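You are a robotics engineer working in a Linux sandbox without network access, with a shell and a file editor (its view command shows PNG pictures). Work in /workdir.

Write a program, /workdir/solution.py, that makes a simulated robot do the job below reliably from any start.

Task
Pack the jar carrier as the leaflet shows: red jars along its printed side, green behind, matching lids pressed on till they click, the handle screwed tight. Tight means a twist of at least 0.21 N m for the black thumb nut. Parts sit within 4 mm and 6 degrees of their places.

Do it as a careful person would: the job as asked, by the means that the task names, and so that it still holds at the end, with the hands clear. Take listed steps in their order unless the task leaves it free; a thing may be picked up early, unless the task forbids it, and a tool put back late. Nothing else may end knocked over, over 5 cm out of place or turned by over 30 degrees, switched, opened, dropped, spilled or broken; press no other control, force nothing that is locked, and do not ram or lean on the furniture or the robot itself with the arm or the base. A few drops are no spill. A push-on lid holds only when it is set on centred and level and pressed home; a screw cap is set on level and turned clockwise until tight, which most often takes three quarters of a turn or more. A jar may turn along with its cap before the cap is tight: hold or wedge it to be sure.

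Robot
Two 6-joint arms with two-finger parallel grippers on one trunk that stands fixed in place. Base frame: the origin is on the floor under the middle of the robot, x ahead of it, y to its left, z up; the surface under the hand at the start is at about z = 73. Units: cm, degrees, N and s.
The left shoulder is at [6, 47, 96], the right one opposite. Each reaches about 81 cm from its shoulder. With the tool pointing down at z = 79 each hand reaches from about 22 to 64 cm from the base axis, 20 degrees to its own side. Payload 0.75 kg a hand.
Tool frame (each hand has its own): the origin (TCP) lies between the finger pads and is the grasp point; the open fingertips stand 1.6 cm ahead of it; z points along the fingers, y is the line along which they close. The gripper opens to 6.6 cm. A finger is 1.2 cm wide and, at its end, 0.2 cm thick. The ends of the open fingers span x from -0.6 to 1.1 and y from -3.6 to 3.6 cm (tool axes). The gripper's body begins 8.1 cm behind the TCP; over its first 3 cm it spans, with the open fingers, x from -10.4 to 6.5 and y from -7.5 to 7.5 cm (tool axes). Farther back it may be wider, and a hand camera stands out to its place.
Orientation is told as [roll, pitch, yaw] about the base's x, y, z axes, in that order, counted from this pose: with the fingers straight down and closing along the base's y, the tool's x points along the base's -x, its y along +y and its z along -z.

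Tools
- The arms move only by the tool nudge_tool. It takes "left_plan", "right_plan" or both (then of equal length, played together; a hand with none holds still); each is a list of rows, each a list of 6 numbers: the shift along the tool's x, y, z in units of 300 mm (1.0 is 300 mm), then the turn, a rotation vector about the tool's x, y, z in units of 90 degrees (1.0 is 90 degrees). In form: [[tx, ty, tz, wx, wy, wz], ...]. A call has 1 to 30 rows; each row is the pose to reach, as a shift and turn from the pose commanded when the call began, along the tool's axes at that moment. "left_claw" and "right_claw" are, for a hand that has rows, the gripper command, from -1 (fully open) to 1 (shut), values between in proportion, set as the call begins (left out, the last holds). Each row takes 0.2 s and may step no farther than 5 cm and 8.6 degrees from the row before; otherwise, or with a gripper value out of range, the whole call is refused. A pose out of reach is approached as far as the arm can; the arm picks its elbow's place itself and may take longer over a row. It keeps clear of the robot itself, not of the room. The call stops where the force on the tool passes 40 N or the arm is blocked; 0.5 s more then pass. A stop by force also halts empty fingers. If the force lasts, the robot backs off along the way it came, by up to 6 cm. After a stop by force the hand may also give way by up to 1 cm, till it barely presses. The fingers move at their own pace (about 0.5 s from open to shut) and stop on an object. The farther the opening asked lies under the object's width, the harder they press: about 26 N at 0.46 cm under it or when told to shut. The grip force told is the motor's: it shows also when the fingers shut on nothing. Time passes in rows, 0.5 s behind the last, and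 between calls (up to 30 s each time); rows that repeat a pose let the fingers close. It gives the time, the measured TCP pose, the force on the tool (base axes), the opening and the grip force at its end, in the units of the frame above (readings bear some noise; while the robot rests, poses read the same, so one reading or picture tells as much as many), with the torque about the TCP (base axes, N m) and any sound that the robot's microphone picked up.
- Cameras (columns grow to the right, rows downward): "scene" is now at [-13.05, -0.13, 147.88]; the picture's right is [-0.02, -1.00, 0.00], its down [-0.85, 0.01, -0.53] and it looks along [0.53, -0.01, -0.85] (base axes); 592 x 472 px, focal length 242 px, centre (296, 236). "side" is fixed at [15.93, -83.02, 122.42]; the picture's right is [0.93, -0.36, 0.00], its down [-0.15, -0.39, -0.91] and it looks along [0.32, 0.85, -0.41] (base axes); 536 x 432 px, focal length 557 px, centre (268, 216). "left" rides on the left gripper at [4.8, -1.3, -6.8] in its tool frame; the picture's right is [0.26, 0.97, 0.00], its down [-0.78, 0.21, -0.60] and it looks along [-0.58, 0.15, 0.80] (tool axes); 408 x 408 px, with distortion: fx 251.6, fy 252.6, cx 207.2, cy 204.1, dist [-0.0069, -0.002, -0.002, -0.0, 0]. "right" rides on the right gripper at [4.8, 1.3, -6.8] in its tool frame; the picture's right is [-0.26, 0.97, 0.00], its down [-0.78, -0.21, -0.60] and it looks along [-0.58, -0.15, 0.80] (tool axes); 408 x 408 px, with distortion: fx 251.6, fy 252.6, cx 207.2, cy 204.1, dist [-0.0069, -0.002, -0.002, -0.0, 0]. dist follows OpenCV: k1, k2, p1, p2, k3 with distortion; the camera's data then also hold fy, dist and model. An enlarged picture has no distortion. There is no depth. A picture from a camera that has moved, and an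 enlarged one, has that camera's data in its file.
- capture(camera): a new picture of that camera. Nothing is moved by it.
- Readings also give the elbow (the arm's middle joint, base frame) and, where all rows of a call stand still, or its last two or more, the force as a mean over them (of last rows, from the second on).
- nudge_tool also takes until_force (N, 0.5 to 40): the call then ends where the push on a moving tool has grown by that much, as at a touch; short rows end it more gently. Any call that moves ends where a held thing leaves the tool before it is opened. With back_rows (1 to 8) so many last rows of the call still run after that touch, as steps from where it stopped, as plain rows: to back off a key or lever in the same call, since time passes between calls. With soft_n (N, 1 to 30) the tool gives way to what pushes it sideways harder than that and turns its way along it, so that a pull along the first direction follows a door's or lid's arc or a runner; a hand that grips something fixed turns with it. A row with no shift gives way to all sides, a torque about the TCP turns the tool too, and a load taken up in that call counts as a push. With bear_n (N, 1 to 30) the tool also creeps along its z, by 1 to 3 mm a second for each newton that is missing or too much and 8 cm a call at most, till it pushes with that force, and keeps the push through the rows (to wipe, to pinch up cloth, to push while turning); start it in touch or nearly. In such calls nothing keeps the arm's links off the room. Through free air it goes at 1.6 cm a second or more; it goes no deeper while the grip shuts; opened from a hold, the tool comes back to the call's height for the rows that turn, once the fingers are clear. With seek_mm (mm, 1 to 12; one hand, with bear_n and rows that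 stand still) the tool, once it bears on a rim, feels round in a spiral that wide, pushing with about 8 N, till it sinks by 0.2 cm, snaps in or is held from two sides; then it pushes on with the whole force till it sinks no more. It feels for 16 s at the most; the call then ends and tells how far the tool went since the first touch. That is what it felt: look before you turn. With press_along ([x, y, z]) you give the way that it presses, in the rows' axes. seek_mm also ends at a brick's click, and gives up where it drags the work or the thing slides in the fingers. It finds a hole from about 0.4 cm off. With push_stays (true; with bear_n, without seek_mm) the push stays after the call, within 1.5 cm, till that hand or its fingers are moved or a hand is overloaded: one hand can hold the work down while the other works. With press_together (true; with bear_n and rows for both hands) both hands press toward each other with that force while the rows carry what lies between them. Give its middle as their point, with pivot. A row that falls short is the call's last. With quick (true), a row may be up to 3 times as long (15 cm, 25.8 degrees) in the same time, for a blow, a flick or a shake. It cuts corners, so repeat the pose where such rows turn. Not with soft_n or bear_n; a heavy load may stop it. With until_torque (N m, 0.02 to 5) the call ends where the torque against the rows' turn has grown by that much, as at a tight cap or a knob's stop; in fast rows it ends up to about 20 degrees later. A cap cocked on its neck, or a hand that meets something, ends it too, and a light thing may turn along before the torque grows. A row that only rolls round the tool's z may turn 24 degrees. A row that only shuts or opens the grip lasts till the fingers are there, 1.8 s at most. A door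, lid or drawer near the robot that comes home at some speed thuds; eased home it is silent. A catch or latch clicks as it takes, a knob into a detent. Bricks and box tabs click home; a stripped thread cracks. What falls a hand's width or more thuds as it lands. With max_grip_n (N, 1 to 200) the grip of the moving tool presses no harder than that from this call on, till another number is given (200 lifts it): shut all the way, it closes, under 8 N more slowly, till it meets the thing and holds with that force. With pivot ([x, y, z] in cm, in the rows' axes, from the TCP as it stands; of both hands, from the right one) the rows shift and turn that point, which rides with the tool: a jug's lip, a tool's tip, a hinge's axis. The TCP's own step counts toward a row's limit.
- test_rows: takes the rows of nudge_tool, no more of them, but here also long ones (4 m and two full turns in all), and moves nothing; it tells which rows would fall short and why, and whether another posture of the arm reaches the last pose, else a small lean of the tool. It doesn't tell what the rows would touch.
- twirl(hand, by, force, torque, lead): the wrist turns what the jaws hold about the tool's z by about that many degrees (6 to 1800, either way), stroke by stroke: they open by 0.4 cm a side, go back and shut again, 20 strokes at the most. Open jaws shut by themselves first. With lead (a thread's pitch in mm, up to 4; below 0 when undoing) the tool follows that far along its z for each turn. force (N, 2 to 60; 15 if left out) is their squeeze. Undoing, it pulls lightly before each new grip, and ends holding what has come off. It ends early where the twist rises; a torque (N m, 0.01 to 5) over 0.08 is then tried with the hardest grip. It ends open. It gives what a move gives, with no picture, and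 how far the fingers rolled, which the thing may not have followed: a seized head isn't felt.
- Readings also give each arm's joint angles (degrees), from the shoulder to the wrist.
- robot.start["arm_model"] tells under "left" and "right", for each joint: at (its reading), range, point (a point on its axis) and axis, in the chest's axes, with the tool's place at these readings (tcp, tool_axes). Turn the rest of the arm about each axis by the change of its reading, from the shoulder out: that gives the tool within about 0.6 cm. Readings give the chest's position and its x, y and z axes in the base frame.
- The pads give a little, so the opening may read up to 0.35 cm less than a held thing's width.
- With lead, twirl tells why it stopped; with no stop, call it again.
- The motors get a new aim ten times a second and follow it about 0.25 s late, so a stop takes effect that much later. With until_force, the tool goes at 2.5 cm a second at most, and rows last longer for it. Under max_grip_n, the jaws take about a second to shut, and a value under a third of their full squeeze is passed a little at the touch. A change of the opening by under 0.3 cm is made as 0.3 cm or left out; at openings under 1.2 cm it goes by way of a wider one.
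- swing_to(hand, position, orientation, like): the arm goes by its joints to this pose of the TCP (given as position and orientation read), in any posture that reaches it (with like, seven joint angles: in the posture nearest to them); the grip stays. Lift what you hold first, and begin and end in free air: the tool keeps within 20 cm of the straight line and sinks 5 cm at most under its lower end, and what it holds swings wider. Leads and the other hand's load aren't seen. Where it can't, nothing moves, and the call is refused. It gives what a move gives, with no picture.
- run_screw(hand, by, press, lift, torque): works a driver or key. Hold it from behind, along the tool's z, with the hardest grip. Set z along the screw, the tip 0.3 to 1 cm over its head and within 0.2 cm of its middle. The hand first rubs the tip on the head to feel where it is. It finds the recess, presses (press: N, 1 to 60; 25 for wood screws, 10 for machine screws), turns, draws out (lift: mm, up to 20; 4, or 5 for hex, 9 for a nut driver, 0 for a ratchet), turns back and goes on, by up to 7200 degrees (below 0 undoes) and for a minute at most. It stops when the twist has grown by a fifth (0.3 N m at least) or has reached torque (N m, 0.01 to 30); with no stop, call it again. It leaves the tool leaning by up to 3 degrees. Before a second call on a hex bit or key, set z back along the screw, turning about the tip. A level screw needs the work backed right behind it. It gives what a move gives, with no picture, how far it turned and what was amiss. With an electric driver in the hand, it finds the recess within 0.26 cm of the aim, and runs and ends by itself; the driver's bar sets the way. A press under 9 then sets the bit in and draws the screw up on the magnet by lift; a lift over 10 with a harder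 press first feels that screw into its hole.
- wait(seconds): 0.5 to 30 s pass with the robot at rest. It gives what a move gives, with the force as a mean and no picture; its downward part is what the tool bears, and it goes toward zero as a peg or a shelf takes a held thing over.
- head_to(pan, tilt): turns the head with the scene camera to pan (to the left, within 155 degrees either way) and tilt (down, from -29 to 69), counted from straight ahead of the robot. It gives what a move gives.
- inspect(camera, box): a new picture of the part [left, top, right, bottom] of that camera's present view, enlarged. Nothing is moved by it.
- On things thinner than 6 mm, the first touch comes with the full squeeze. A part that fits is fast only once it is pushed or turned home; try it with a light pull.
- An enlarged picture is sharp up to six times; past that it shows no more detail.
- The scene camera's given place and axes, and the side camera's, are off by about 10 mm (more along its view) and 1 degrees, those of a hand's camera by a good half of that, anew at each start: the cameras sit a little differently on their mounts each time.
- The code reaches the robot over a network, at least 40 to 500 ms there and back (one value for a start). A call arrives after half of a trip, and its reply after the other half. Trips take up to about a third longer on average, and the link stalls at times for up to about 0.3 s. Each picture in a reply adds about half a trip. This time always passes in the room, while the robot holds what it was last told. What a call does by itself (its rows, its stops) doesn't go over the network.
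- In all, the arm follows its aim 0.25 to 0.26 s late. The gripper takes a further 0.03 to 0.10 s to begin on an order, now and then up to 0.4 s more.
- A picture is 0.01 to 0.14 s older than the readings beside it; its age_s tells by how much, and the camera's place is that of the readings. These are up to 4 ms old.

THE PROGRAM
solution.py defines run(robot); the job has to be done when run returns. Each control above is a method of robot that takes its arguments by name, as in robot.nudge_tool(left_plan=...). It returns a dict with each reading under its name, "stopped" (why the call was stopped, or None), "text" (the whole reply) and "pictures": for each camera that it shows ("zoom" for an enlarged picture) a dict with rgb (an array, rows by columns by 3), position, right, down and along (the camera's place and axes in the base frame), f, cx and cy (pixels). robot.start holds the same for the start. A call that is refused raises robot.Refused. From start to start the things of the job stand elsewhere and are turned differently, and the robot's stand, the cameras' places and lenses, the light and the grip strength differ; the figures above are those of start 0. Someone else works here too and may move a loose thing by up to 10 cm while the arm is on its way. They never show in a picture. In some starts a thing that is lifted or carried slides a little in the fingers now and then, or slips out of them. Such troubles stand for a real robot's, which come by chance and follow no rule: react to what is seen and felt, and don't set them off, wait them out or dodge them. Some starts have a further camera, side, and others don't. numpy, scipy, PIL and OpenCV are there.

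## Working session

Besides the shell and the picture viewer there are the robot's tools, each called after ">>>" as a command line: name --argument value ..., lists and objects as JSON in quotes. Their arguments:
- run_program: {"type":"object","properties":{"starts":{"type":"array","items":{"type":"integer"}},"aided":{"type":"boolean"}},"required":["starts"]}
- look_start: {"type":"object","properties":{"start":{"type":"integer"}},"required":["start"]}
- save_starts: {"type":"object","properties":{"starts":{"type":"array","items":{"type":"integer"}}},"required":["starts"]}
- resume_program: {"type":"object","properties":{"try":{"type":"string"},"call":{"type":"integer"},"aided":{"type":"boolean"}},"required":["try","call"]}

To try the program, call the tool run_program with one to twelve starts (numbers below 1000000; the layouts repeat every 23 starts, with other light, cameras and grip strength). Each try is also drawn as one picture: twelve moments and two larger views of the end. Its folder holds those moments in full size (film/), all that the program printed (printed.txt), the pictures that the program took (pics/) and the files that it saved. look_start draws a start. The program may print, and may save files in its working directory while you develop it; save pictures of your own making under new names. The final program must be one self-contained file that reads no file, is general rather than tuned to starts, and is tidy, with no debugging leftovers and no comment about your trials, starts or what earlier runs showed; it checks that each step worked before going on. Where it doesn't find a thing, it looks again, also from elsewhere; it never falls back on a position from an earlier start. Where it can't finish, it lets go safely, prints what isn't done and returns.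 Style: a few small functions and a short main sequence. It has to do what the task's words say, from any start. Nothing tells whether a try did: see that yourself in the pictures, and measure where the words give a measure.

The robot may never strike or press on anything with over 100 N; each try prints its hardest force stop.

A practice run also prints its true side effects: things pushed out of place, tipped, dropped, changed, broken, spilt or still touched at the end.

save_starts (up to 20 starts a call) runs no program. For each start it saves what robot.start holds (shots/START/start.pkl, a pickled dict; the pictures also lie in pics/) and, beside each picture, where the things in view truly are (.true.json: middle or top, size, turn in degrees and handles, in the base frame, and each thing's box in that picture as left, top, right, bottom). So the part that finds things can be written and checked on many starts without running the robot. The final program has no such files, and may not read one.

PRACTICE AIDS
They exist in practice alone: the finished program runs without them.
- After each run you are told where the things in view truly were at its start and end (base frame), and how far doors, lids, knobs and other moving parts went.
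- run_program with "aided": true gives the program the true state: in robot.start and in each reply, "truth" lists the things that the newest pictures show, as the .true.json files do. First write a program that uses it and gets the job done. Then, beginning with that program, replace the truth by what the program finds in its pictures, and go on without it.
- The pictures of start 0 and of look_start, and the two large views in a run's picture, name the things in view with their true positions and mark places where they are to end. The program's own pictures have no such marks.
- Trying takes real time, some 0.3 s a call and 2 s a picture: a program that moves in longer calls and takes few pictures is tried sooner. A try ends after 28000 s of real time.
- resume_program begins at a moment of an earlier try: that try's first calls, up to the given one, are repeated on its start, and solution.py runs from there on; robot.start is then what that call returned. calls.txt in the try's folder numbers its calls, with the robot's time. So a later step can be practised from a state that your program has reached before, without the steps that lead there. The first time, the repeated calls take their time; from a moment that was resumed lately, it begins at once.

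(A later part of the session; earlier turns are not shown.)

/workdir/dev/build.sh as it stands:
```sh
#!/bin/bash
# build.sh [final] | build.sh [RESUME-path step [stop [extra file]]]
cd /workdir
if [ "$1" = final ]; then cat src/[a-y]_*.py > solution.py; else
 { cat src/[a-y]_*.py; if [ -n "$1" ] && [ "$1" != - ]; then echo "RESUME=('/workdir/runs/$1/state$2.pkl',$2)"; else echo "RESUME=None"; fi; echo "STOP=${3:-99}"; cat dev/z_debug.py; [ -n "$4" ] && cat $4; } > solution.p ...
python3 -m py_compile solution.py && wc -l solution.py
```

```bash
cd /workdir; cat src/f_arm.py; cat dev/z_debug.py; cat dev/x_inspect.py; cat dev/t_plan.py; cat dev/par.sh
```

```text
# ---------------------------------------------------------------- moving an arm

STIFFNESS = np.array([130, 245, 245, 50, 50, 12])
FRICTION = np.array([0.22, 0.72, 0.35, 0.1, 0.05, 0.25])
LEARNING = np.array([0.6, 0.6, 0.6, 0.3, 0.3, 0.3])
MOST_BIAS = np.array([0.8, 1.2, 2.5, 0.5, 1.0, 0.6])
JOINT_ENDS = np.array([180, -9.1, 180, 180, 180, 180])
WRIST_TURN = 158.0
WEIGHTS = {"jar": 1.8, "handle": 0.5}
PARKS = {hand: ([30, 38 * side, 100], [0, -40, -62 * side]) for hand, side in SIDE.items()}


def giving(hand, angles, weight, point):
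    """How far each joint gives under a weight at a point, which is told from the joints' frames."""
    frames = np.array(joint_frames(hand, angles))
    axes = frames[np.arange(6), :3, ["xyz".index(axis) for axis in JOINT_AXES]]
    torques = (axes * np.cross(point - frames[:6, :3, 3], (0, 0, -weight))).sum(1) / 100
    return np.degrees(torques / STIFFNESS)


def sagging(angles):
    """How far the joints give under the arm's own weight."""
    upper, fore, tool = np.cos(np.radians(np.cumsum(angles[[1, 2, 4]])))
    return np.array([0, 0.42 * upper + 0.94 * fore + 0.2 * tool, 0.58 * fore + 0.2 * tool, 0, 0, 0])


class Arm:
    """Brings the tool to true poses, leading each joint's command by its sag and friction."""

    def __init__(self, robot, hand):
        self.robot, self.hand, self.name = robot, hand, hand.name
        self.bias, self.drag, self.command = np.zeros(6), np.zeros(6), hand.read
        self.parked, self.adrift, self.load, self.reply, self.heard = False, True, None, robot.start, ""

    @property
    def pose(self):
        return self.hand.tool.pose

    def reading(self, name):
        return self.reply[f"{self.name}_{name}"]

    def call(self, tool, **arguments):
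        try:
            self.reply = getattr(self.robot, tool)(**arguments)
        except self.robot.Refused as refusal:
            raise Trouble(f"a move was refused: {refusal}") from refusal
        self.hand.take(self.reply)
        self.heard += "".join(line for line in self.reply["text"].splitlines() if line.startswith("heard"))
        return self.reply

    def holds(self, kind):
        """Whether the fingers are as far apart as they are on such a thing."""
        return 0.8 * WIDTHS[kind] < self.hand.width + 0.15 < WIDTHS[kind] + 0.5

    def swing_to_park(self):
        position, orientation = PARKS[self.name]
        self.call("swing_to", hand=self.name, position=position, orientation=orientation)
        self.command, self.drag, self.parked, self.adrift = tool_at(position, orientation), np.zeros(6), True, False

    def lead(self, angles, push=0.0):
        """How far the commands have to lead the joints for the tool to push down with that force."""
        weight = WEIGHTS.get(self.load.kind, 0) if self.load else 0
        return (self.bias + FRICTION * self.drag - sagging(angles)
                + giving(self.name, angles, push - weight, joint_frames(self.name, angles)[-1][:3, 3]))

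    def commands_for(self, poses, pushes=0.0):
        commands, turned = [], self.hand.angles
        for angles, push in zip(map(self.hand.angles_for, poses), np.broadcast_to(pushes, len(poses))):
            moving = np.abs(angles - turned) > 0.08
            self.drag, turned = np.where(moving, np.sign(angles - turned), self.drag), np.where(moving, angles, turned)
            command = joint_frames(self.name, np.minimum(angles + self.lead(angles, push), JOINT_ENDS))[-1]
            last = commands[-1] if commands else self.command
            change = untwist(inv(last) @ command)
            count = int(max(norm(change[:3]) / 4.8, np.degrees(norm(change[3:])) / 8.2)) + 1
            commands += [last @ twist(change * (k + 1) / count) for k in range(count)]
        return commands

    def send(self, commands, opening=None, **options):
        """Plays the commands, in as many calls as it takes. Tells whether they ended on a torque that was asked."""
        if opening is not None:
            options[self.name + "_claw"] = float(np.clip(1 - opening / 3.3, -1, 1))
        for first in range(0, len(commands), 30):
            chunk = commands[first:first + 30]
            rows = [(untwist(inv(self.command) @ command) / np.repeat((30, np.pi / 2), 3)).tolist() for command in chunk]
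            self.call("nudge_tool", **{self.name + "_plan": rows}, **options)
            self.command, self.parked = chunk[-1], False
            self.adrift |= "out of reach" in self.reply["text"]
            if re.search(rf"out of reach[^(]*\b{len(chunk)} \(", self.reply["text"]):
                self.lose_command()
                raise Trouble("a pose was out of reach")
            if self.reply["stopped"]:
                self.lose_command()
                if "until_torque" in options and "torque" in self.reply["stopped"]:
                    return True
                raise Trouble(self.reply["stopped"])
            if self.load and not self.holds(self.load.kind):
                raise Trouble(f"the {self.load} slipped out")
        return False

    def lose_command(self):
        """After a call that moved the command by itself, it is taken to be where the joints would rest."""
        self.drag, self.adrift = np.zeros(6), True
        self.command = joint_frames(self.name, self.hand.angles + self.lead(self.hand.angles))[-1]

    def move(self, *legs, opening=None, free=True):
        """Goes along legs of poses, with a short halt after each. In free air it learns how the joints sag."""
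        self.send(self.commands_for([pose for leg in legs for pose in leg + leg[-1:]]), opening)
        if free and norm((self.pose - legs[-1][-1])[:3, 3]) > 3:
            raise Trouble("the hand met something")
        if free:
            angles = self.hand.angles
            error = joints_for(self.name, self.command) - angles - self.lead(angles)
            self.bias = np.clip(self.bias + LEARNING * error.clip(-1, 1), -MOST_BIAS, MOST_BIAS)

    def press(self, pose, force, start=0.0):
        """Pushes straight down with a force that grows to so many N, if the tool is held at this pose."""
        pushes = np.r_[np.linspace(start, force, int(abs(force - start) / 2.5) + 2)[1:], force]
        self.send(self.commands_for([within_reach(self.name, pose)] * len(pushes), pushes))

    def rub(self, pose, force, radius):
        """Feels round a pose in a spiral that wide, pushing down with that force."""
        shares = np.linspace(0, 1, 30)
        spiral = [shift(*(radius * share * turn("z", 1080 * share)[:2, 0])) @ pose for share in shares]
        self.send(self.commands_for([within_reach(self.name, pose) for pose in spiral], force))

    def draw(self, pose, force):
        """Slides the tool to a pose, pushing down with that force."""
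        self.send(self.commands_for(sweep(self.name, self.pose, within_reach(self.name, pose), 0.4), force))

    def through(self, *poses, step=0.5, **options):
        """Goes slowly from pose to pose."""
        poses = [within_reach(self.name, pose) for pose in poses]
        self.move(*(sweep(self.name, a, b, step) for a, b in zip([self.pose] + poses, poses)), **options)

    def lower(self, pose, **options):
        """Comes onto a pose from straight above, so that friction always acts on the joints alike."""
        self.through(raised(pose, max(self.pose[2, 3] - 0.3, pose[2, 3] + 0.5)), pose, **options)

    def miss(self, pose, lever=3.0):
        """How far sideways the tool is from a pose, with its turn counted at so many cm."""
        return np.hypot(norm(pose[:2, 3] - self.pose[:2, 3]), lever * norm(untwist(inv(pose) @ self.pose)[3:]))

    def roll(self, angle, step=23.0, **options):
        """Turns the last joint alone, clockwise for a tool that points down."""
        angles = np.linspace(0, angle, int(abs(angle) / step) + 2)
        return self.send([self.command @ turn("z", value) for value in np.r_[angles[1:], angle, angle]], **options)

    def screw(self, step):
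        """Turns what is gripped as far as the wrist goes or till it binds. Tells the greatest twist that was read."""
        twists = [0.0]
        if self.roll(WRIST_TURN - self.hand.angles[5], step, until_torque=0.15):
            while len(twists) < 6 and max(twists) < 0.37:
                self.roll(2.0)
                twists.append(self.reading("wrist_torque")[2])
        return max(twists)

    def grip(self, opening):
        self.send([self.command] * 3, opening)

# ================= debug hooks (dev only)
import os, pickle, time, traceback
np.set_printoptions(suppress=True, linewidth=200, precision=2)
DBG = dict(n=0, calls=0, truth=None, t=0.0, pics=True, packer=None)
_print = print
LOGF = open("log.txt", "w")
def dbg(*a):
    _print(f"{DBG['calls']:4d} {DBG['t']:6.1f}", *a, file=LOGF, flush=True)
class Spy:
    def __init__(s, robot): s.r = robot; s.start = robot.start; s.Refused = robot.Refused
    def __getattr__(s, name):
        def call(**k):
            r = getattr(s.r, name)(**k); DBG["calls"] += 1
            if name in ("capture", "inspect"): DBG["pic"] = DBG.get("pic", -1) + 1; list(r["pictures"].values())[0]["n"] = DBG["pic"]
            if "truth" in r: DBG["truth"] = r["truth"]
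            if "time" in r: DBG["t"] = r["time"]
            if name not in ("capture", "inspect"):
                extra = [l for l in r["text"].split("\n") if l.strip() and not l.startswith(("left_", "right_", "time", "chest", "head pan", "truth", "left joints", "right joints"))]
                if extra: dbg("   TEXT", name, " | ".join(extra)[:600])
            return r
        return call
def overlay(view, w, scale=2):
    im = cv2.resize(view.rgb, None, fx=scale, fy=scale, interpolation=cv2.INTER_CUBIC)
    for s in w.sights(view):
        for p in view.project(apply(s.node.pose, s.edges[:, :3])):
            cv2.circle(im, tuple(np.round(((p + .5) * scale - .5) * 16).astype(int).tolist()), 12, (255, 0, 255) if s.node.holder else (0, 255, 255), -1, cv2.LINE_AA, 4)
    return im
def fmt(pose):
    v = untwist(pose); return f"[{v[0]:.2f} {v[1]:.2f} {v[2]:.2f} | {np.degrees(v[3]):.1f} {np.degrees(v[4]):.1f} {np.degrees(v[5]):.1f}]"
def wrap(cls, name, after=None, before=None):
    if not hasattr(cls, name): return
    old = getattr(cls, name)
    def new(self, *a, **k):
        st = before(self, *a, **k) if before else None
        r = old(self, *a, **k)
        if after: after(self, r, st, *a, **k)
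        return r
    setattr(cls, name, new)
wrap(View, "__init__", lambda v, r, st, picture, camera: setattr(v, "n", picture.get("n")))
def _track_b(w, views, things): return [(t, t.pose, inv(views[0].camera.pose) @ t.pose) for t in things], views[0].camera.pose
def _track_a(w, r, st, views, things):
    DBG["n"] += 1; v = views[0]; cam = "scene" if v.camera is w.scene else [h.name for h in w.hands.values() if h.camera is v.camera][0]
    s = "; ".join(f"{t} {r.get(t, -1):.2f} d{v.camera.pose[:3, :3] @ ((inv(v.camera.pose) @ t.pose)[:3, 3] - rel[:3, 3])}" + (f" tilt {tilt_of(t.pose):.1f}" if t.holder else "") for t, p, rel in st[0][:3])
    low = [f"{t}:{x:.2f}" for t, x in r.items() if x < 0.5]
    dbg(f"  look#{DBG['n']} {cam} mean {np.mean(list(r.values()) or [0]):.2f} n{len(r)}", s, "LOW" if low else "", *low)
    if DBG["pics"]:
        cv2.imwrite(f"o{DBG['n']:03d}_{cam}.jpg", overlay(v, w)[..., ::-1], [1, 85])
        pickle.dump(dict(cam=v.camera.pose, f=v.f, centre=v.centre, things=[(t.kind, t.pose, bool(t.holder)) for t in w.known()], call=DBG["calls"], pic=v.n, tools={n: (h.tool.pose, h.width) for n, h in w.hands.items()}), open(f"o{DBG['n']:03d}_{cam}.pkl", "wb"))
wrap(World, "track", _track_a, _track_b)
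def _move_a(arm, r, st, *legs, **k):
    tgt = legs[-1][-1]
    dbg(f" move {arm.name[0]} {[len(l) for l in legs]} to {tgt[:3, 3]} lean {180 - tilt_of(tgt):.0f} err {arm.pose[:3, 3] - tgt[:3, 3]} {np.degrees(norm(untwist(inv(tgt) @ arm.pose)[3:])):.1f} dq {arm.hand.angles - arm.hand.angles_for(tgt)} F {arm.reading('contact_force')} w {arm.hand.width}")
wrap(Arm, "move", _move_a)
MOVES = open("moves.pkl", "wb")
def _send_a(arm, r, st, commands, *a, **k):
    pickle.dump(dict(hand=arm.name, qc=joints_for(arm.name, arm.command), q=arm.hand.angles, q0=st, drag=arm.drag, load=arm.load.kind if arm.load else None, by=traceback.extract_stack()[-3].name, n=len(commands), call=DBG["calls"], F=arm.reading("contact_force"), T=arm.reading("wrist_torque"), qr=arm.reading("joint angles"), bias=arm.bias.copy(), stop=r, z=arm.pose[2, 3]), MOVES); MOVES.flush()
wrap(Arm, "send", _send_a, lambda arm, *a, **k: arm.hand.angles.copy())
wrap(Arm, "press", lambda arm, r, st, tgt, force, *a: dbg(f" press {arm.name[0]} {force} err {arm.pose[:3, 3] - tgt[:3, 3]} {np.degrees(norm(untwist(inv(tgt) @ arm.pose)[3:])):.1f} dq {arm.hand.angles - arm.hand.angles_for(tgt)} F {arm.reading('contact_force')} T {arm.reading('wrist_torque')} w {arm.hand.width}"))
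wrap(Arm, "grip", lambda arm, r, st, *a, **k: dbg(f" grip {arm.name[0]} {a} w {arm.hand.width} f {arm.reading('grasp_force')} F {arm.reading('contact_force')}"))
wrap(Packer, "pick", None, lambda p, arm, thing, plan: dbg(f"PICK {thing} {arm.name} at {thing.pose[:2, 3]} cost {plan.cost:.1f} lean {180 - tilt_of(plan.grasp.tool):.0f} tcp {plan.grasp.tool[:3, 3]}"))
for _n in ("pull", "put_on_table", "bring", "seat", "release", "set_aside", "clear_hands", "find_things", "put_back", "put_anywhere", "straighten", "drag", "stand_up", "fit_lid", "fit_handle", "fit_nut", "tip_in", "centre"):
    wrap(Packer, _n, None, lambda p, *a, _n=_n, **k: dbg(_n.upper(), *[x[:3, 3] if isinstance(x, np.ndarray) else x for x in a if isinstance(x, (np.ndarray, Thing))]))
def _thr(p, r, st, arm, place):
    c = p.world.carrier; dbg("  THREADED", r, "ends", apply(inv(c.pose) @ arm.load.pose, [(0, y, 0) for y in (-STUD_Y, STUD_Y)]).ravel())
wrap(Packer, "threaded", _thr)
wrap(Arm, "rub", lambda arm, r, st, tgt, *a: dbg(f" rub {a} err {arm.pose[:3, 3] - tgt[:3, 3]} F {arm.reading('contact_force')}"))
wrap(Arm, "roll", lambda arm, r, st, *a, **k: dbg(f" roll {np.round(a, 1)} {r} j6 {arm.hand.angles[5]:.1f} z {arm.pose[2, 3] - TABLE:.2f} F {arm.reading('contact_force')} T {arm.reading('wrist_torque')} w {arm.hand.width}"))
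wrap(Packer, "over_nut", lambda p, r, st, arm, nut, *a: DBG.update(nut=nut))
wrap(Arm, "screw", lambda arm, r, st, *a: dbg(f" SCREW {a} twist {r} nut z {DBG['nut'].pose[2, 3] - TABLE:.2f}"))
wrap(Packer, "inspect", lambda p, r, st, *a: dbg("INSPECT", r, np.array([p.fault(s) for s in STEPS])))
def truth_report(p):
    T = DBG["truth"]
    if not T: return
    T = [t for t in T if "centre" in t]
    c = [t for t in T if t["name"] == "jar carrier"]
    if not c: return
    C = standing(*c[0]["centre"][:2], c[0]["yaw"] + 90); dbg("   TRUE carrier", c[0]["centre"], c[0]["yaw"] + 90, "believed", p.world.carrier.pose[:2, 3], round(yaw_of(p.world.carrier.pose), 1))
    for t in T:
        q = apply(inv(C), np.array(t["centre"]))
        if t is not c[0] and abs(q[0]) < 8 and abs(q[1]) < 12: dbg("   TRUE", t["name"], q, "yaw", t["yaw"] - c[0]["yaw"], "tilt", t["tilt"], t["foot_top_z"])
def _pack_b(p, k):
    step = STEPS[k]; dbg(f"STEP {k} {step.colour} {step.kind}")
    state = dict(world=p.world, overview=p.overview, arms={n: {k: v for k, v in vars(a).items() if k != "robot"} for n, a in p.arms.items()}, calls=DBG["calls"], other={k: v for k, v in vars(p).items() if k not in ("robot", "world", "planner", "arms", "overview")})
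    class P(pickle.Pickler):
        def persistent_id(s, o):
            if isinstance(o, type) and o.__name__ in globals() and globals()[o.__name__] is o and o.__module__ == World.__module__: return ("cls", o.__name__)
            if isinstance(o, Shape): return ("shape", [k for k, v in SHAPES.items() if v is o][0])
    P(open(f"state{k}.pkl", "wb")).dump(state)
    if k >= STOP: raise SystemError("STOP")
wrap(Packer, "achieve", lambda p, r, st, k: (k in (2, 8, 14, 17) and truth_report(p), dbg("   FAULTS", np.array([p.fault(s) for s in STEPS[:k + 1]]))), _pack_b)
def print(*a):
    dbg("PRINT", *a); _print(*[str(x)[:90] for x in a])
wrap(World, "survey", lambda w, r, st, *a, **k: dbg("SURVEY lacking", w.lacking()))
def load_state(p, path):
    class U(pickle.Unpickler):
        def persistent_load(s, i): return globals()[i[1]] if i[0] == "cls" else SHAPES[i[1]]
    st = U(open(path, "rb")).load(); p.world = st["world"]; p.overview = st["overview"]; p.planner = Planner(p.world); DBG["calls"] = st["calls"]; vars(p).update(st["other"])
    for n, a in p.arms.items(): vars(a).update(st["arms"][n])
_run = run
def run(robot):
    t0 = time.time()
    try:
        if RESUME:
            p = Packer.__new__(Packer); p.robot = Spy(robot); p.arms = {n: Arm.__new__(Arm) for n in SIDE}
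            for a in p.arms.values(): a.robot = p.robot
            load_state(p, RESUME[0]); resumed(p, RESUME[1])
        else:
            globals()["STEPS_"] = STEPS; _run(Spy(robot))
    except Exception:
        dbg(' / '.join(l.strip() for l in traceback.format_exc().split(chr(10)) if 'in new' not in l and 'r = old' not in l and '~~' not in l and '^^' not in l)[-700:]); print(traceback.format_exc().strip().split(chr(10))[-1][-200:])
    print("calls", DBG["calls"], "sim", DBG["t"], "real", round(time.time() - t0))
def resumed(p, k):
    for t in p.world.things: vars(t).setdefault("twist", 0.0)
    for a in p.arms.values(): vars(a).setdefault("adrift", False)
    if not p.world.known("pot"): p.clear_hands(); p.find_things(STEPS[k])
    for stage in STAGES:
        for number in stage:
            if number >= k: p.achieve(number)
        if stage[-1] >= k:
            for number in p.inspect(sorted({*SHORTS, *stage})): p.achieve(number)
def resumed(p, k):
    for _ in range(2):
        for number in p.inspect(SHORTS): p.achieve(number)
        truth_report(p)
# plays the sequence with perfect execution
_a=sys.argv if 'sys' in dir() else None
src=open('dev/t_plan0.py').read(); exec(src[:src.index("if __name__")])
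class FArm:
    def __init__(s,n): s.name=n; s.load=None
class Fake(Packer):
    def __init__(s,w): s.world=w; s.planner=Planner(w); s.arms={n:FArm(n) for n in SIDE}; s.out=[]
    def pick(s,arm,thing,plan): arm.load=thing; s.plan=plan
    def put_on_table(s,arm,goal): arm.load.put(goal,np.zeros((6,6))); s.out.append(f"[{arm.load.kind}>{goal[0,3]:.0f},{goal[1,3]:.0f} {desc(s.plan)}]")
    def insert(s,arm,step): arm.load.put(s.plan.goal,np.zeros((6,6)),s.seat_of(step)[0]); s.out.append(desc(s.plan).replace('.','')[0]+f"{s.plan.cost:.0f}")
    def drag(s,lid):
        plan=s.planner.drag_plan(lid); s.out.append(f"[drag {lid.pose[:2,3].round()}>{plan.goal[:2,3].round()} {desc(plan)}]"); lid.put(plan.goal,np.zeros((6,6)))
    def centre(s,*a): pass
    def release(s,*a): pass
    def tighten(s,*a): pass
    def pull(s,pose):
        plan=s.planner.direct(s.world.carrier,pose); c=s.world.carrier; s.out.append(f"<C {c.pose[0,3]:.0f},{c.pose[1,3]:.0f},{yaw_of(c.pose):.0f}>{pose[0,3]:.0f},{pose[1,3]:.0f},{yaw_of(pose):.0f} {desc(plan)}>"); c.put(pose,np.zeros((6,6)))
for n in map(int,sys.argv[1:]):
    f=Fake(world(n)); t0=time.time()
    try:
        for number,step in enumerate(STEPS):
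            if number in (0,1,3): f.draw_carrier(STEPS[number:])
            f.pack(STEPS[number:])
    except Trouble as e: f.out.append('FAIL '+str(e))
    print(n,*f.out,round(time.time()-t0),'s',flush=True)
#!/bin/bash
# usage: par.sh script  -> runs on starts 0-19 in two halves
export OMP_NUM_THREADS=1 OPENBLAS_NUM_THREADS=1
python3 $1 0 1 2 3 4 5 6 7 8 9 > /tmp/o1 2>&1 &
python3 $1 10 11 12 13 14 15 16 17 18 19 > /tmp/o2 2>&1; wait; cat /tmp/o1 /tmp/o2 | sed 's/\b0\././g'
```

```bash
cd /workdir; export OMP_NUM_THREADS=1 OPENBLAS_NUM_THREADS=1; grep -n "STEP 15" runs/025_start24/log.txt; dev/build.sh 025_start24 15 99 dev/x_inspect.py; cat src/d_world.py
```

```text
782: 604 1181.3 STEP 15  handle
2381 solution.py

# ---------------------------------------------------------------- the things on the table

COUNTS = {"carrier": 1, "long divider": 1, "short divider": 2, "jar": 6, "lid": 6, "handle": 1, "nut": 2}
LEAST_MERIT = {"carrier": 0.45, "pot": 0.3, "jar": 0.45, "lid": 0.75, "handle": 0.7, "rack": 0.45, "nut": 0.72}
LEAFLET, LEAFLET_LEAN = (21.5, 31.5), 15
SLACK = spread(0.08, 0.18)
SCENE_DOUBT = spread((1.2, 1.2, 1.8), 1.0)
GROUND = np.array([[(x, y, TABLE) for y in range(-56, 57)] for x in range(24, 86)], float)
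BARE_GUESS = np.array([(x, y, TABLE) for x in range(36, 68) for y in range(-34, 35)], float)


def lasting(before, after):
    """The share of an arm's slack that stays as it is when the tool goes from one pose to another."""
    moved = untwist(inv(before) @ after)
    return np.exp(-norm(moved[:3]) / 25 - norm(moved[3:]) / 1.5)


class Hand:
    """What is believed about one arm: its joints, its tool and its camera."""

    def __init__(self, belief, name, start):
        self.name, self.joints, parent = name, [], None
        for degrees in (1.0, 0.6, 0.6, 2.3, 1.6, 2.8):
            parent = Node(belief, parent, np.eye(4), np.zeros((6, 6)))
            about = [degrees if axis == JOINT_AXES[len(self.joints)] else 0.05 for axis in "xyz"]
            parent.fade(0.0, spread(0.04, about))
            self.joints.append(parent)
        self.tool = Node(belief, parent, shift(WRIST) @ turn("y", 90), SLACK)
        self.read = tool_at(start[name + "_position"], start[name + "_orientation"])
        mount = inv(self.read) @ camera_pose(start["pictures"][name])
        self.camera = Node(belief, self.tool, mount, spread((0.45, 0.45, 0.7), 0.5))
        self.take(start)

    def take(self, reply):
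        self.width = reply[self.name + "_gripper_width"]
        self.follow(tool_at(reply[self.name + "_position"], reply[self.name + "_orientation"]))

    def follow(self, read):
        """Moves the believed arm to where the motors read the tool."""
        keep = lasting(self.read, read)
        self.tool.fade(keep, (1 - keep ** 2) * SLACK)
        self.read, self.angles = read, joints_for(self.name, read)
        for node, axis, angle, link in zip(self.joints, JOINT_AXES, self.angles, (0,) + LINKS):
            node.base = (frame(shoulder(self.name)) if node.parent is None else shift(link)) @ turn(axis, angle)

    def view(self, picture):
        self.follow(camera_pose(picture) @ inv(self.camera.base))
        return View(picture, self.camera)

    def angles_for(self, pose):
        """What the joints will read when the tool truly has this pose."""
        mean, angles = self.tool.belief.mean, joints_for(self.name, pose)
        errors = [twist(mean[node.slot]) for node in self.joints]
        tool = self.tool.base @ twist(lasting(self.tool.pose, pose) * mean[self.tool.slot])
        for _ in range(3):
            true = frame(shoulder(self.name))
            for error, axis, angle, link in zip(errors, JOINT_AXES, angles, (0,) + LINKS):
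                true = true @ shift(link) @ turn(axis, angle) @ error
            angles = joints_for(self.name, pose @ inv(true @ tool) @ joint_frames(self.name, angles)[-1])
        return angles

    def hulls(self, camera):
        """The parts of this arm that may stand in a camera's way."""
        hulls = [apply(self.tool.pose, corners) for corners in gripper_hulls(self.name, self.width)]
        return hulls[:4] if camera is self.camera else hulls + [apply(j.pose, LINK_HULL) for j in self.joints[1:3]]

    def calibrate_mount(self, views):
        """Finds where the camera sits on the gripper from the outline of the open fingers. Tells how well that fits."""
        edges = []
        for corners in (finger_corners(self.width, side) for side in (-1, 1)):
            edges += [line(corners[i], corners[i] + 0.7 * (corners[i + 4] - corners[i]), 0.15) for i in (1, 3)]
            edges.append(line(corners[0], corners[3], 0.06)[2:-2])
        edges, belief, fits = np.vstack(edges), self.camera.belief, []
        prior, shifts = belief.mean.copy(), twists(steps(1.6, 0.08), steps(1.6, 0.08), steps(2.4, 0.24), 0, 0, 0)
        shifts = shifts[np.argsort(-sum(view.edge_scores(inv(self.camera.local @ shifts), edges, 70) for view in views))]
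        for _ in range(20):
            belief.mean = prior.copy()
            belief.mean[self.camera.slot] += untwist(shifts[0])
            shown = views[0].at(views[0].free, views[0].project(apply(self.tool.pose, edges[:, :3])))
            sights = [Sight(view, self.tool, edges[shown]) for view in views]
            cov = fit_sights(belief, sights, prior, (6, 4, 3, 2, 2, 1.5))
            fits.append((np.mean([sight.support for sight in sights]), belief.mean, cov))
            shifts = shifts[norm((shifts - shifts[0])[:, :3, 3] * (1, 1, 0.6), axis=1) > 0.25]
        support, belief.mean, belief.cov = max(fits, key=lambda fit: fit[0])
        return support


class World:
    """Finds the things in pictures and keeps track of them."""

    def __init__(self, start):
        self.belief, self.things, self.leaflet = Belief(), [], standing(85, 0)
        self.scene = Node(self.belief, None, camera_pose(start["pictures"]["scene"]), SCENE_DOUBT)
        self.hands = {name: Hand(self.belief, name, start) for name in SIDE}

    def known(self, kind=None):
        return [thing for thing in self.things if not thing.missing and kind in (None, thing.kind)]

    @property
    def carrier(self):
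        if not self.known("carrier"):
            raise Trouble("the carrier is not to be seen")
        return self.known("carrier")[0]

    def mask_robot(self, view):
        for hand in self.hands.values():
            view.free &= ~view.cover(hand.hulls(view.camera), 0.15 if view.camera is hand.camera else 0.5)

    def explained(self, view, but=None, margin=0.2):
        """A mask of the pixels that known things account for."""
        return view.cover([apply(pose, solid.corners) for shape, pose in self.bodies(but) for solid in shape.solids],
                          margin)

    def paints(self, view):
        if view.paints is None:
            bare = view.project(BARE_GUESS)
            clear = view.at(view.free & ~self.explained(view), bare)
            view.learn_paints(bare[clear] if clear.sum() > 10 else np.argwhere(view.free)[::50, ::-1])
        return view.paints

    def paint(self, view, name, points):
        return view.at(self.paints(view)[name], view.project(points))

    def visible(self, view, points, others):
        """Which of these points the camera sees past the (shape, pose) pairs."""
        camera = view.camera.pose
        seen = apply(inv(camera), points)
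        shown = view.at(view.free, view.pixels(seen)) & (seen[:, 2] > 2) & (points[:, 2] > TABLE - 0.1)
        for shape, pose in others:
            local, eye = apply(inv(pose), points[shown]), apply(inv(pose), camera[:3, 3])
            rays = (local - eye) / norm(local - eye, axis=1, keepdims=True)
            if shown.any() and norm(np.cross(rays, eye), axis=1).min() < norm(shape.corners, axis=1).max():
                shown[shown] = ~np.any([solid.hides(eye, local) for solid in shape.solids], 0)
        return shown

    def bodies(self, but=None):
        return [(thing.shape, thing.pose) for thing in self.known() if thing is not but]

    def sight(self, view, node, shape, pose, others):
        """The edges that the view should show of a shape at this pose, or None if they are too few."""
        edges = shape.outline(apply(inv(pose), view.camera.pose[:3, 3]))
        shown = self.visible(view, apply(pose, edges[:, :3]), others + [(shape, pose)])
        return Sight(view, node, edges[shown], shown.mean()) if shown.sum() >= 14 else None

    def sights(self, view):
        bodies = dict(zip(self.known(), self.bodies()))
        sights = (self.sight(view, thing, *body, [b for t, b in bodies.items() if t is not thing])
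                  for thing, body in bodies.items())
        return [sight for sight in sights if sight]

    def aim(self, view):
        """Searches a hand camera's pose, where that is too uncertain for edges to be matched at once."""
        sights = [s for s in self.sights(view) if not s.node.holder] if view.camera is not self.scene else []
        if not sights:
            return False
        anchor = (self.known("carrier") or [sights[0].node])[0]
        camera, moves = view.camera.pose, view.camera.relative_jacobian(anchor)
        edges = np.vstack([np.c_[apply(s.node.pose, s.edges[:, :3]), s.edges[:, 3:] @ s.node.pose[:3, :3].T]
                           for s in sights])
        points, doubt = thinned(edges[:, :3], 50), moves @ self.belief.cov @ moves.T + spread(0.01, 0.01)
        flow = [view.pixels(apply(inv(camera @ twist(1e-4 * axis)), points)) - view.project(points) for axis in np.eye(6)]
        flow = np.reshape(flow, (6, -1)) / 1e-4
        stiffness = flow @ flow.T / len(points)
        blur = np.sqrt(np.trace(stiffness @ doubt))
        if blur < 1.5:
            return False
        random, best = np.random.default_rng(0), np.zeros((1, 6))
        for pixels, count in ((np.inf, int(min(12000, 500 * blur))), (5, 3000), (3, 2000), (2, 1500), (1, 1000)):
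            scatter = 1.5 * inv(inv(doubt) + 6 * stiffness / pixels ** 2)
            tries = np.resize(best, (count, 6)) + random.multivariate_normal(np.zeros(6), scatter, count)
            tries = np.vstack([best, tries])
            best = tries[np.argsort(-view.edge_scores(inv(camera @ twists_from(tries)), edges, 300))[:int(count / 60)]]
        steer(view.camera, anchor, best[0])
        return True

    def fit(self, views):
        """Fits the belief's mean to these views. Gives the sights, and the share of their edges that are met."""
        prior = self.belief.mean.copy()
        if any([self.aim(view) for view in views]):
            fit_sights(self.belief, [s for view in views for s in self.sights(view)], prior, (5, 4))
        sights = [s for view in views for s in self.sights(view)]
        fit_sights(self.belief, sights, prior, (5, 4, 3, 2))
        return sights, sum(s.support * len(s.edges) for s in sights) / max(1, sum(len(s.edges) for s in sights))

    def update(self, views):
        """Takes in what these views show. Gives the support for each thing that they should show well."""
        belief, tries, tool = self.belief, [], views[0].camera.parent
        prior, cov = belief.mean.copy(), belief.cov.copy()
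        for extra in (0, 1, 9) if tool else (0,):
            belief.mean, belief.cov = prior.copy(), cov.copy()
            if extra:
                tool.fade(1.0, extra * spread(0.3, 0.7))
            sights, met = self.fit(views)
            tries.append((met - 0.03 * extra ** 0.5, sights, belief.mean, belief.cov))
            if met > 0.72:
                break
        met, sights, belief.mean, belief.cov = max(tries, key=lambda attempt: attempt[0])
        good = [s for s in sights if s.support > 0.5 and met > 0.45]
        belief.cov = fit_sights(belief, good, prior, (2, 2))
        support = {}
        for sight in sights:
            if sight in good:
                self.note_colour(sight.view, sight.node)
            if sight.share > 0.2:
                support[sight.node] = max(support.get(sight.node, 0), sight.support)
        return support

    def note_colour(self, view, thing):
        if thing.kind in ("jar", "lid"):
            points = apply(thing.pose, LABEL if thing.kind == "jar" else thing.shape.spots)
            points = points[self.visible(view, points, self.bodies())]
            thing.redness += np.sum(self.paint(view, "red", points) - self.paint(view, "green", points))

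    def overlaps(self, shape, poses, but):
        """Which of these poses put the shape where a known thing is."""
        spots = apply(poses, shape.spots)[..., :2]
        taken = np.zeros(len(poses), bool)
        for other, pose in self.bodies(but):
            if other is not SHAPES["rack"] or shape.round:
                planes = ConvexHull(apply(pose, other.corners)[:, :2]).equations
                taken |= ((spots @ planes[:, :2].T + planes[:, 2]).max(-1) < 0.1).any(1)
        return taken

    def best_fits(self, view, shape, poses, edges, doubt, apart, tries, thing=None):
        """The best fits, as (support, pose), of a shape among these poses, tried so many cm apart."""
        poses = poses[np.argsort(-view.edge_scores(inv(view.camera.pose) @ poses, edges))[:3000]]
        fits, others = [], self.bodies(thing)
        while len(poses) and tries:
            sight = self.sight(view, None, shape, poses[0], others)
            if sight and sight.share > 0.12:
                pose = sight.refine(poses[0], doubt)
                fits.append((sight.support, pose))
            ends = apply(poses, shape.corners[[0, -1]])
            poses, tries = poses[norm(ends - ends[0], axis=2).max(1) > apart], tries - 1
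        return sorted(fits, key=lambda fit: -fit[0])

    def refind(self, views, thing):
        """Searches near the believed pose of a thing that fits poorly. Tells whether it found a better one."""
        sights = [self.sight(view, thing, thing.shape, thing.pose, self.bodies(thing)) for view in views]
        sight = max(filter(None, sights), key=lambda s: len(s.edges) * s.view.f ** 0.5, default=None)
        if sight is None or any(lid.body is thing for lid in self.known("lid") if lid is not thing):
            return False
        sight.measure(thing.pose, 2)
        if thing.holder:
            pitches = steps(8 if thing.kind == "nut" else 36, 2)
            poses = thing.holder.tool.pose @ twists(steps(1.5, 0.15), 0, steps(2.0, 0.15), 0, pitches, 0) @ thing.local
        else:
            reach, skew = (0.75 * thing.shape.round, 12 * (thing.kind == "short divider")) if thing.packed else (1.8, 6)
            shifts, skews = steps(reach, 0.15), steps(skew * thing.shape.swivels(thing.pose), 1)
            poses = thing.pose @ inv(thing.rest) @ twists(shifts, shifts, 0, 0, 0, skews) @ thing.rest
        fits = self.best_fits(sight.view, thing.shape, poses, sight.edges, thing.play(), 0.45, 6, thing)
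        if not fits or fits[0][0] < max(sight.support + 0.08, 0.7 if thing.holder else 0.6):
            return False
        body = thing.body
        body.put(fits[0][1] @ inv(thing.pose) @ body.pose, thing.play() * (1 if thing.parent else 25), body.parent)
        return True

    def track(self, views, things):
        """Updates the belief, and searches again for those of the things that fit poorly."""
        support = self.update(views)
        moved = [thing for thing in things if support.get(thing, 1) < 0.75 and self.refind(views, thing)]
        return self.update(views) if moved else support

    def likely_poses(self, view, shape, rest):
        """Poses all over the table where the shape, resting so, would show its paint and no known thing stands."""
        step, paints = 0.35 if shape.round else 0.9, self.paints(view)
        scale = view.f / norm(view.camera.pose[:3, 3] - (50, 0, TABLE))
        grid = twists(np.arange(28, 80, step), np.arange(-58, 48, step), TABLE, 0, 0, 0)
        grid = grid[self.before_leaflet(grid[:, :3, 3]) > 0]
        pixels = view.project(grid[:, :3, 3])
        grid = grid[view.at(view.free, pixels) & (view.at(cv2.blur(paints["table"], (int(9 * scale),) * 2), pixels) > 0.1)]
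        if shape.round and toppled(rest):
            label = view.project(apply(grid, ring(1.0, 2 * shape.radius - 0.3, 6)[:, :3]))
            grid = grid[view.at(paints["bright"] * ~self.explained(view), label).mean(1) > 0.3]
            poses = (twists(0, 0, 0, 0, 0, range(0, 360, 8)) @ shift(-shape.height / 2) @ rest)[:, None]
            return (grid[:, None, None] @ poses @ twists(0, 0, 0, 0, (0, -18), 0)).reshape(-1, 4, 4)
        if shape.round:
            poses = grid[self.paint(view, shape.paint, apply(grid, shape.spots)).mean(1) > 0.6]
            if shape is SHAPES["jar"]:
                label = view.project(apply(poses, LABEL[LABEL[:, 0] < -1]))
                poses = poses[view.at(np.maximum(paints["bright"], self.explained(view)), label).mean(1) > 0.15]
            return poses[~self.overlaps(shape, poses, None)]
        rims, to_camera = shape.rims(), inv(view.camera.pose)
        grid = grid[~self.overlaps(SHAPES["nut"], grid, None)]
        poses = np.vstack([grid @ turn("z", yaw) @ rest for yaw in np.arange(-90, 90, 5)])
        poses = poses[np.argsort(-view.warm_rims(to_camera @ poses, thinned(rims, 40), 0.7 * scale))[:2000]]
        poses = poses[~self.overlaps(shape, poses, None)][:300]
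        nudges = inv(rest) @ twists((-0.3, 0, 0.3), (-0.3, 0, 0.3), 0, 0, 0, (-1.7, 0, 1.7)) @ rest
        poses = (poses[:, None] @ nudges).reshape(-1, 4, 4)
        return poses[np.argsort(-view.warm_rims(to_camera @ poses, thinned(rims, 100), 0.3 * scale))[:1500]]

    def stands_out(self, view, shape, pose):
        """From 0 to 1: whether the shape there covers pixels of its own and has bare table around it."""
        hulls, unexplained = [apply(pose, solid.corners) for solid in shape.solids], ~self.explained(view)
        body = view.cover(hulls, 0) & view.free
        halo = view.cover(hulls, 1.0) & ~view.cover(hulls, 0.3) & view.free & unexplained
        if not body.any() or not halo.any():
            return 0.0
        merit = ramp(unexplained[body].mean(), 0.15, 0.4) * ramp(self.paints(view)["table"][halo].mean(), 0, 0.4)
        if shape.round:
            return merit
        return merit * ramp(view.warm_rims(inv(view.camera.pose) @ pose[None], shape.rims(), 2.5)[0], 0.2, 0.7)

    def labelled(self, view, pose):
        """From 0 to 1: whether a jar at this pose would show a label's colours."""
        points = apply(pose, LABEL)
        points = points[self.visible(view, points, self.bodies() + [(SHAPES["jar"], pose)])]
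        return ramp(self.paint(view, "bright", points).mean(), 0, 0.4) if len(points) > 2 else 0.7

    def merit(self, view, shape, support, pose):
        merit = support * self.stands_out(view, shape, pose) * (support > 0.62 or not toppled(pose))
        return merit * (0.5 + 0.5 * self.labelled(view, pose)) if shape is SHAPES["jar"] else merit

    def discover(self, views, kind, count, least, upset=False):
        """Looks all over the table for things of a kind, upset ones too if asked, and admits the likeliest
        till there are `count`."""
        first = not any(thing.kind == kind for thing in self.things)
        racked = [(t.kind, t.local) for t in self.things if getattr(t.parent, "kind", "") == "rack" and not t.lost]
        shape, found = filled_rack(RACKED if first else racked) if kind == "rack" else SHAPES[kind], []
        rests, apart = [np.eye(4)] + upset * [shape.on_side], 2 if shape.round else 1
        while len(self.known(kind)) < count:
            found = [fit for fit in found if not self.overlaps(shape, fit[-1][None], None)[0]]
            if max((self.merit(*fit) for fit in found), default=0) < min(least + 0.2, 0.9):
                found = [(view, shape, *fit) for view in views for rest in rests
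                         for fit in self.best_fits(view, shape, self.likely_poses(view, shape, rest), shape.edges,
                                                   shape.sliding(rest, 0.5, 3), apart, 2 * count + 8)]
            merit, pose = max(((self.merit(*fit), fit[-1]) for fit in found), key=lambda m: m[0], default=(0, None))
            if merit < least:
                break
            thing = self.admit(kind, pose, shape.sliding(pose, 20, 30))
            for divider, place in RACKED if kind == "rack" and first else ():
                self.admit(divider, pose @ place, spread((0.05, 0.3, 0.01), (1, 0.05, 0.5)), thing)

    def level_camera(self, halves):
        """Fits the scene camera's height and slant to the clearest round things."""
        for kind in ("jar", "lid"):
            self.discover(halves, kind, 4, 0.3)
        for _ in range(2):
            self.update(halves)
            self.scene.put(self.scene.pose, SCENE_DOUBT)
            for thing in self.known():
                thing.slid_to(thing.pose, 20, 0)
        for thing in self.known():
            thing.lost = True
        for view in halves:
            view.paints = None

    def survey(self, halves, whole, upset=()):
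        """Finds whatever is missing in enlarged pictures of the table. Things of some kinds may be upset."""
        for kind, least in LEAST_MERIT.items():
            views = halves if SHAPES[kind].round else halves + [whole] if kind == "handle" else [whole]
            self.discover(views, kind, COUNTS.get(kind, 1), least, kind in upset)
        self.track(halves, self.known())

    def review(self, views):
        """Gives up the loose things that these views no longer show where they were."""
        for thing in self.known():
            thing.loosen()
        for thing, support in self.track(views, self.known()).items():
            if support < 0.6 and not thing.packed and thing.parent is None and thing.kind != "pot":
                thing.lost = True

    def retrieve(self, views, thing, places):
        """Looks for a lost thing about each (parent, pose), and takes the first where it shows."""
        for parent, pose in places:
            thing.lost, thing.holder = False, None
            thing.put(pose, thing.play(), parent)
            if self.track(views, [thing]).get(thing, 0) > 0.7:
                return
        thing.lost = True

    def lacking(self):
        return [kind for kind, count in COUNTS.items() if len(self.known(kind)) < count]

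    def map_ground(self, view):
        """Notes how deep each cm of the table's plane lies in bare table (above 0) or in something foreign."""
        bare = np.maximum(self.paints(view)["table"], self.explained(view, margin=0.5))
        bare = view.at(np.where(view.free, bare, 0.5).astype(np.float32), view.project(GROUND))
        inside = (cv2.blur(bare, (2, 2)) > 0.7).astype(np.uint8)
        self.ground = cv2.distanceTransform(inside, cv2.DIST_L2, 5) - cv2.distanceTransform(1 - inside, cv2.DIST_L2, 5)

    def find_front(self, view):
        """Finds the table's front edge, as the clearest line across the picture in front of all things."""
        nearest = min((apply(pose, shape.corners)[:, 0].min() for shape, pose in self.bodies()), default=40)
        xs, ys, lines = np.arange(25, max(nearest, 28), 0.25), np.arange(-30, 25, 0.5), []
        for slope in steps(0.12, 0.01):
            points = np.stack(np.broadcast_arrays(xs[:, None] + slope * ys, ys, TABLE), -1)
            shades = np.median(view.at(view.image, view.project(points)), 1)
            lines += [(norm(change), x, slope) for change, x in zip(shades[3:] - shades[:-3], xs)]
        _, x, slope = max(lines)
        self.front = min(x + 1.8, nearest), slope

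    def inboard(self, points):
        """How far the points lie behind the table's front edge."""
        return points[..., 0] - self.front[0] - self.front[1] * points[..., 1]

    def find_leaflet(self, view):
        """Finds the leaflet, which leans on the wall, as a board of dense print with a plain surround."""
        slopes = np.hypot(*np.gradient(view.image.mean(2)))
        busy = ramp(cv2.blur(slopes, (5, 5)), 0.01, 0.05)
        board = np.array([(0, y, z) for y in range(-24, 25) for z in range(15, 35)], float)
        inside = np.minimum(LEAFLET[0] - np.abs(board[:, 1]), LEAFLET[1] - board[:, 2])
        printed, around = board[(inside > 1) & (inside < 4)], board[inside < 0]
        poses = twists(np.arange(60, 80, 0.5), np.arange(-25, 26), TABLE, 0, 0, steps(6, 3)) @ turn("y", LEAFLET_LEAN)
        scores = [[view.at(busy, view.project(apply(chunk, points))).mean(1) for points in (printed, around)]
                  for chunk in np.array_split(poses, 30)]
        self.leaflet = poses[np.subtract(*np.hstack(scores)).argmax()]

    def before_leaflet(self, points):
        """How far the points are clear of the leaflet and the room behind it, at the least."""
        local = apply(inv(self.leaflet), points)
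        return np.max([-local[..., 0], np.abs(local[..., 1]) - LEAFLET[0], local[..., 2] - LEAFLET[1]], 0)

    def ground_at(self, points):
        index = np.rint(points[..., :2] - GROUND[0, 0, :2]).astype(int).clip(0, np.subtract(GROUND.shape[:2], 1))
        return self.ground[index[..., 0], index[..., 1]]

    def admit(self, kind, pose, doubt, parent=None):
        lost = [thing for thing in self.things if thing.lost and thing.kind == kind]
        thing = lost[0] if lost else Thing(self.belief, kind)
        self.things += [] if lost else [thing]
        thing.put(pose, doubt, parent)
        thing.lost, thing.packed, thing.holder, thing.redness = False, False, None, 0.0
        return thing
```

>>> resume_program --try "025_start24" --call 604 --aided true

```text
start 24: the program ran to its end; ended at 1230 s after 27 calls; force stops 0; side effects: none; picture: runs/029_start24/film.png
truly, at the start (base frame, cm): jar carrier middle [57.3, 3.9, 80.5], turned -91.0 degrees; long divider middle [42.0, -23.2, 75.4], turned -86.0 degrees; short divider middle [35.0, -23.7, 75.4], turned -86.0 degrees; short divider middle [38.5, -23.4, 75.4], turned -86.0 degrees; smooth paste jar middle [41.4, 16.2, 76.4], turned -115.0 degrees; smooth paste jar middle [52.3, 20.3, 76.4], turned -95.0 degrees; smooth paste jar middle [63.6, 20.7, 76.4], turned -98.0 degrees; crunchy paste jar middle [41.7, 27.9, 76.4], turned -123.0 degrees; crunchy paste jar middle [51.0, 28.9, 76.4], turned -82.0 degrees; crunchy paste jar middle [69.2, 30.1, 76.4], turned -73.0 degrees; carrier handle middle [51.0, 34.9, 73.8], turned 2.0 degrees; red jar lid middle [52.2, -13.1, 73.7], turned -83.0 degrees; red jar lid middle [49.5, -20.3, 73.7], turned -87.0 degrees;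 red jar lid middle [53.8, -27.6, 73.7], turned -89.0 degrees; green jar lid middle [63.0, -13.2, 73.7], turned 24.0 degrees; green jar lid middle [65.8, -22.4, 73.7], turned -100.0 degrees
truly, at the end (base frame, cm): jar carrier middle [41.2, 0.1, 80.5], turned -86.0 degrees; long divider middle [41.2, 0.0, 75.6], turned -86.0 degrees; short divider middle [41.0, 3.3, 75.6], turned -176.0 degrees; short divider middle [41.4, -3.4, 75.6], turned -173.0 degrees; smooth paste jar middle [38.0, -0.1, 77.2], turned -97.0 degrees; smooth paste jar middle [38.3, -6.9, 77.2], turned -106.0 degrees; smooth paste jar middle [37.6, 6.5, 77.2], turned -110.0 degrees; crunchy paste jar middle [44.9, -6.2, 77.2], turned 151.0 degrees; crunchy paste jar middle [44.6, 0.3, 77.2], turned -138.0 degrees; crunchy paste jar middle [44.1, 6.9, 77.2], turned -22.0 degrees; carrier handle middle [51.0, 34.9, 73.8], turned 2.0 degrees; red jar lid middle [37.6, 6.5, 80.3], turned -140.0 degrees; red jar lid middle [38.3, -6.9, 80.3], turned -174.0 degrees; red jar lid middle [38.0, -0.1, 80.3], turned -55.0 degrees; green jar lid middle [44.9, -6.2, 80.3], turned -32.0 degrees; green jar lid middle [44.6, 0.3, 80.3], turned -36.0 degrees
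calls 631 sim 1229.3 real 98
```

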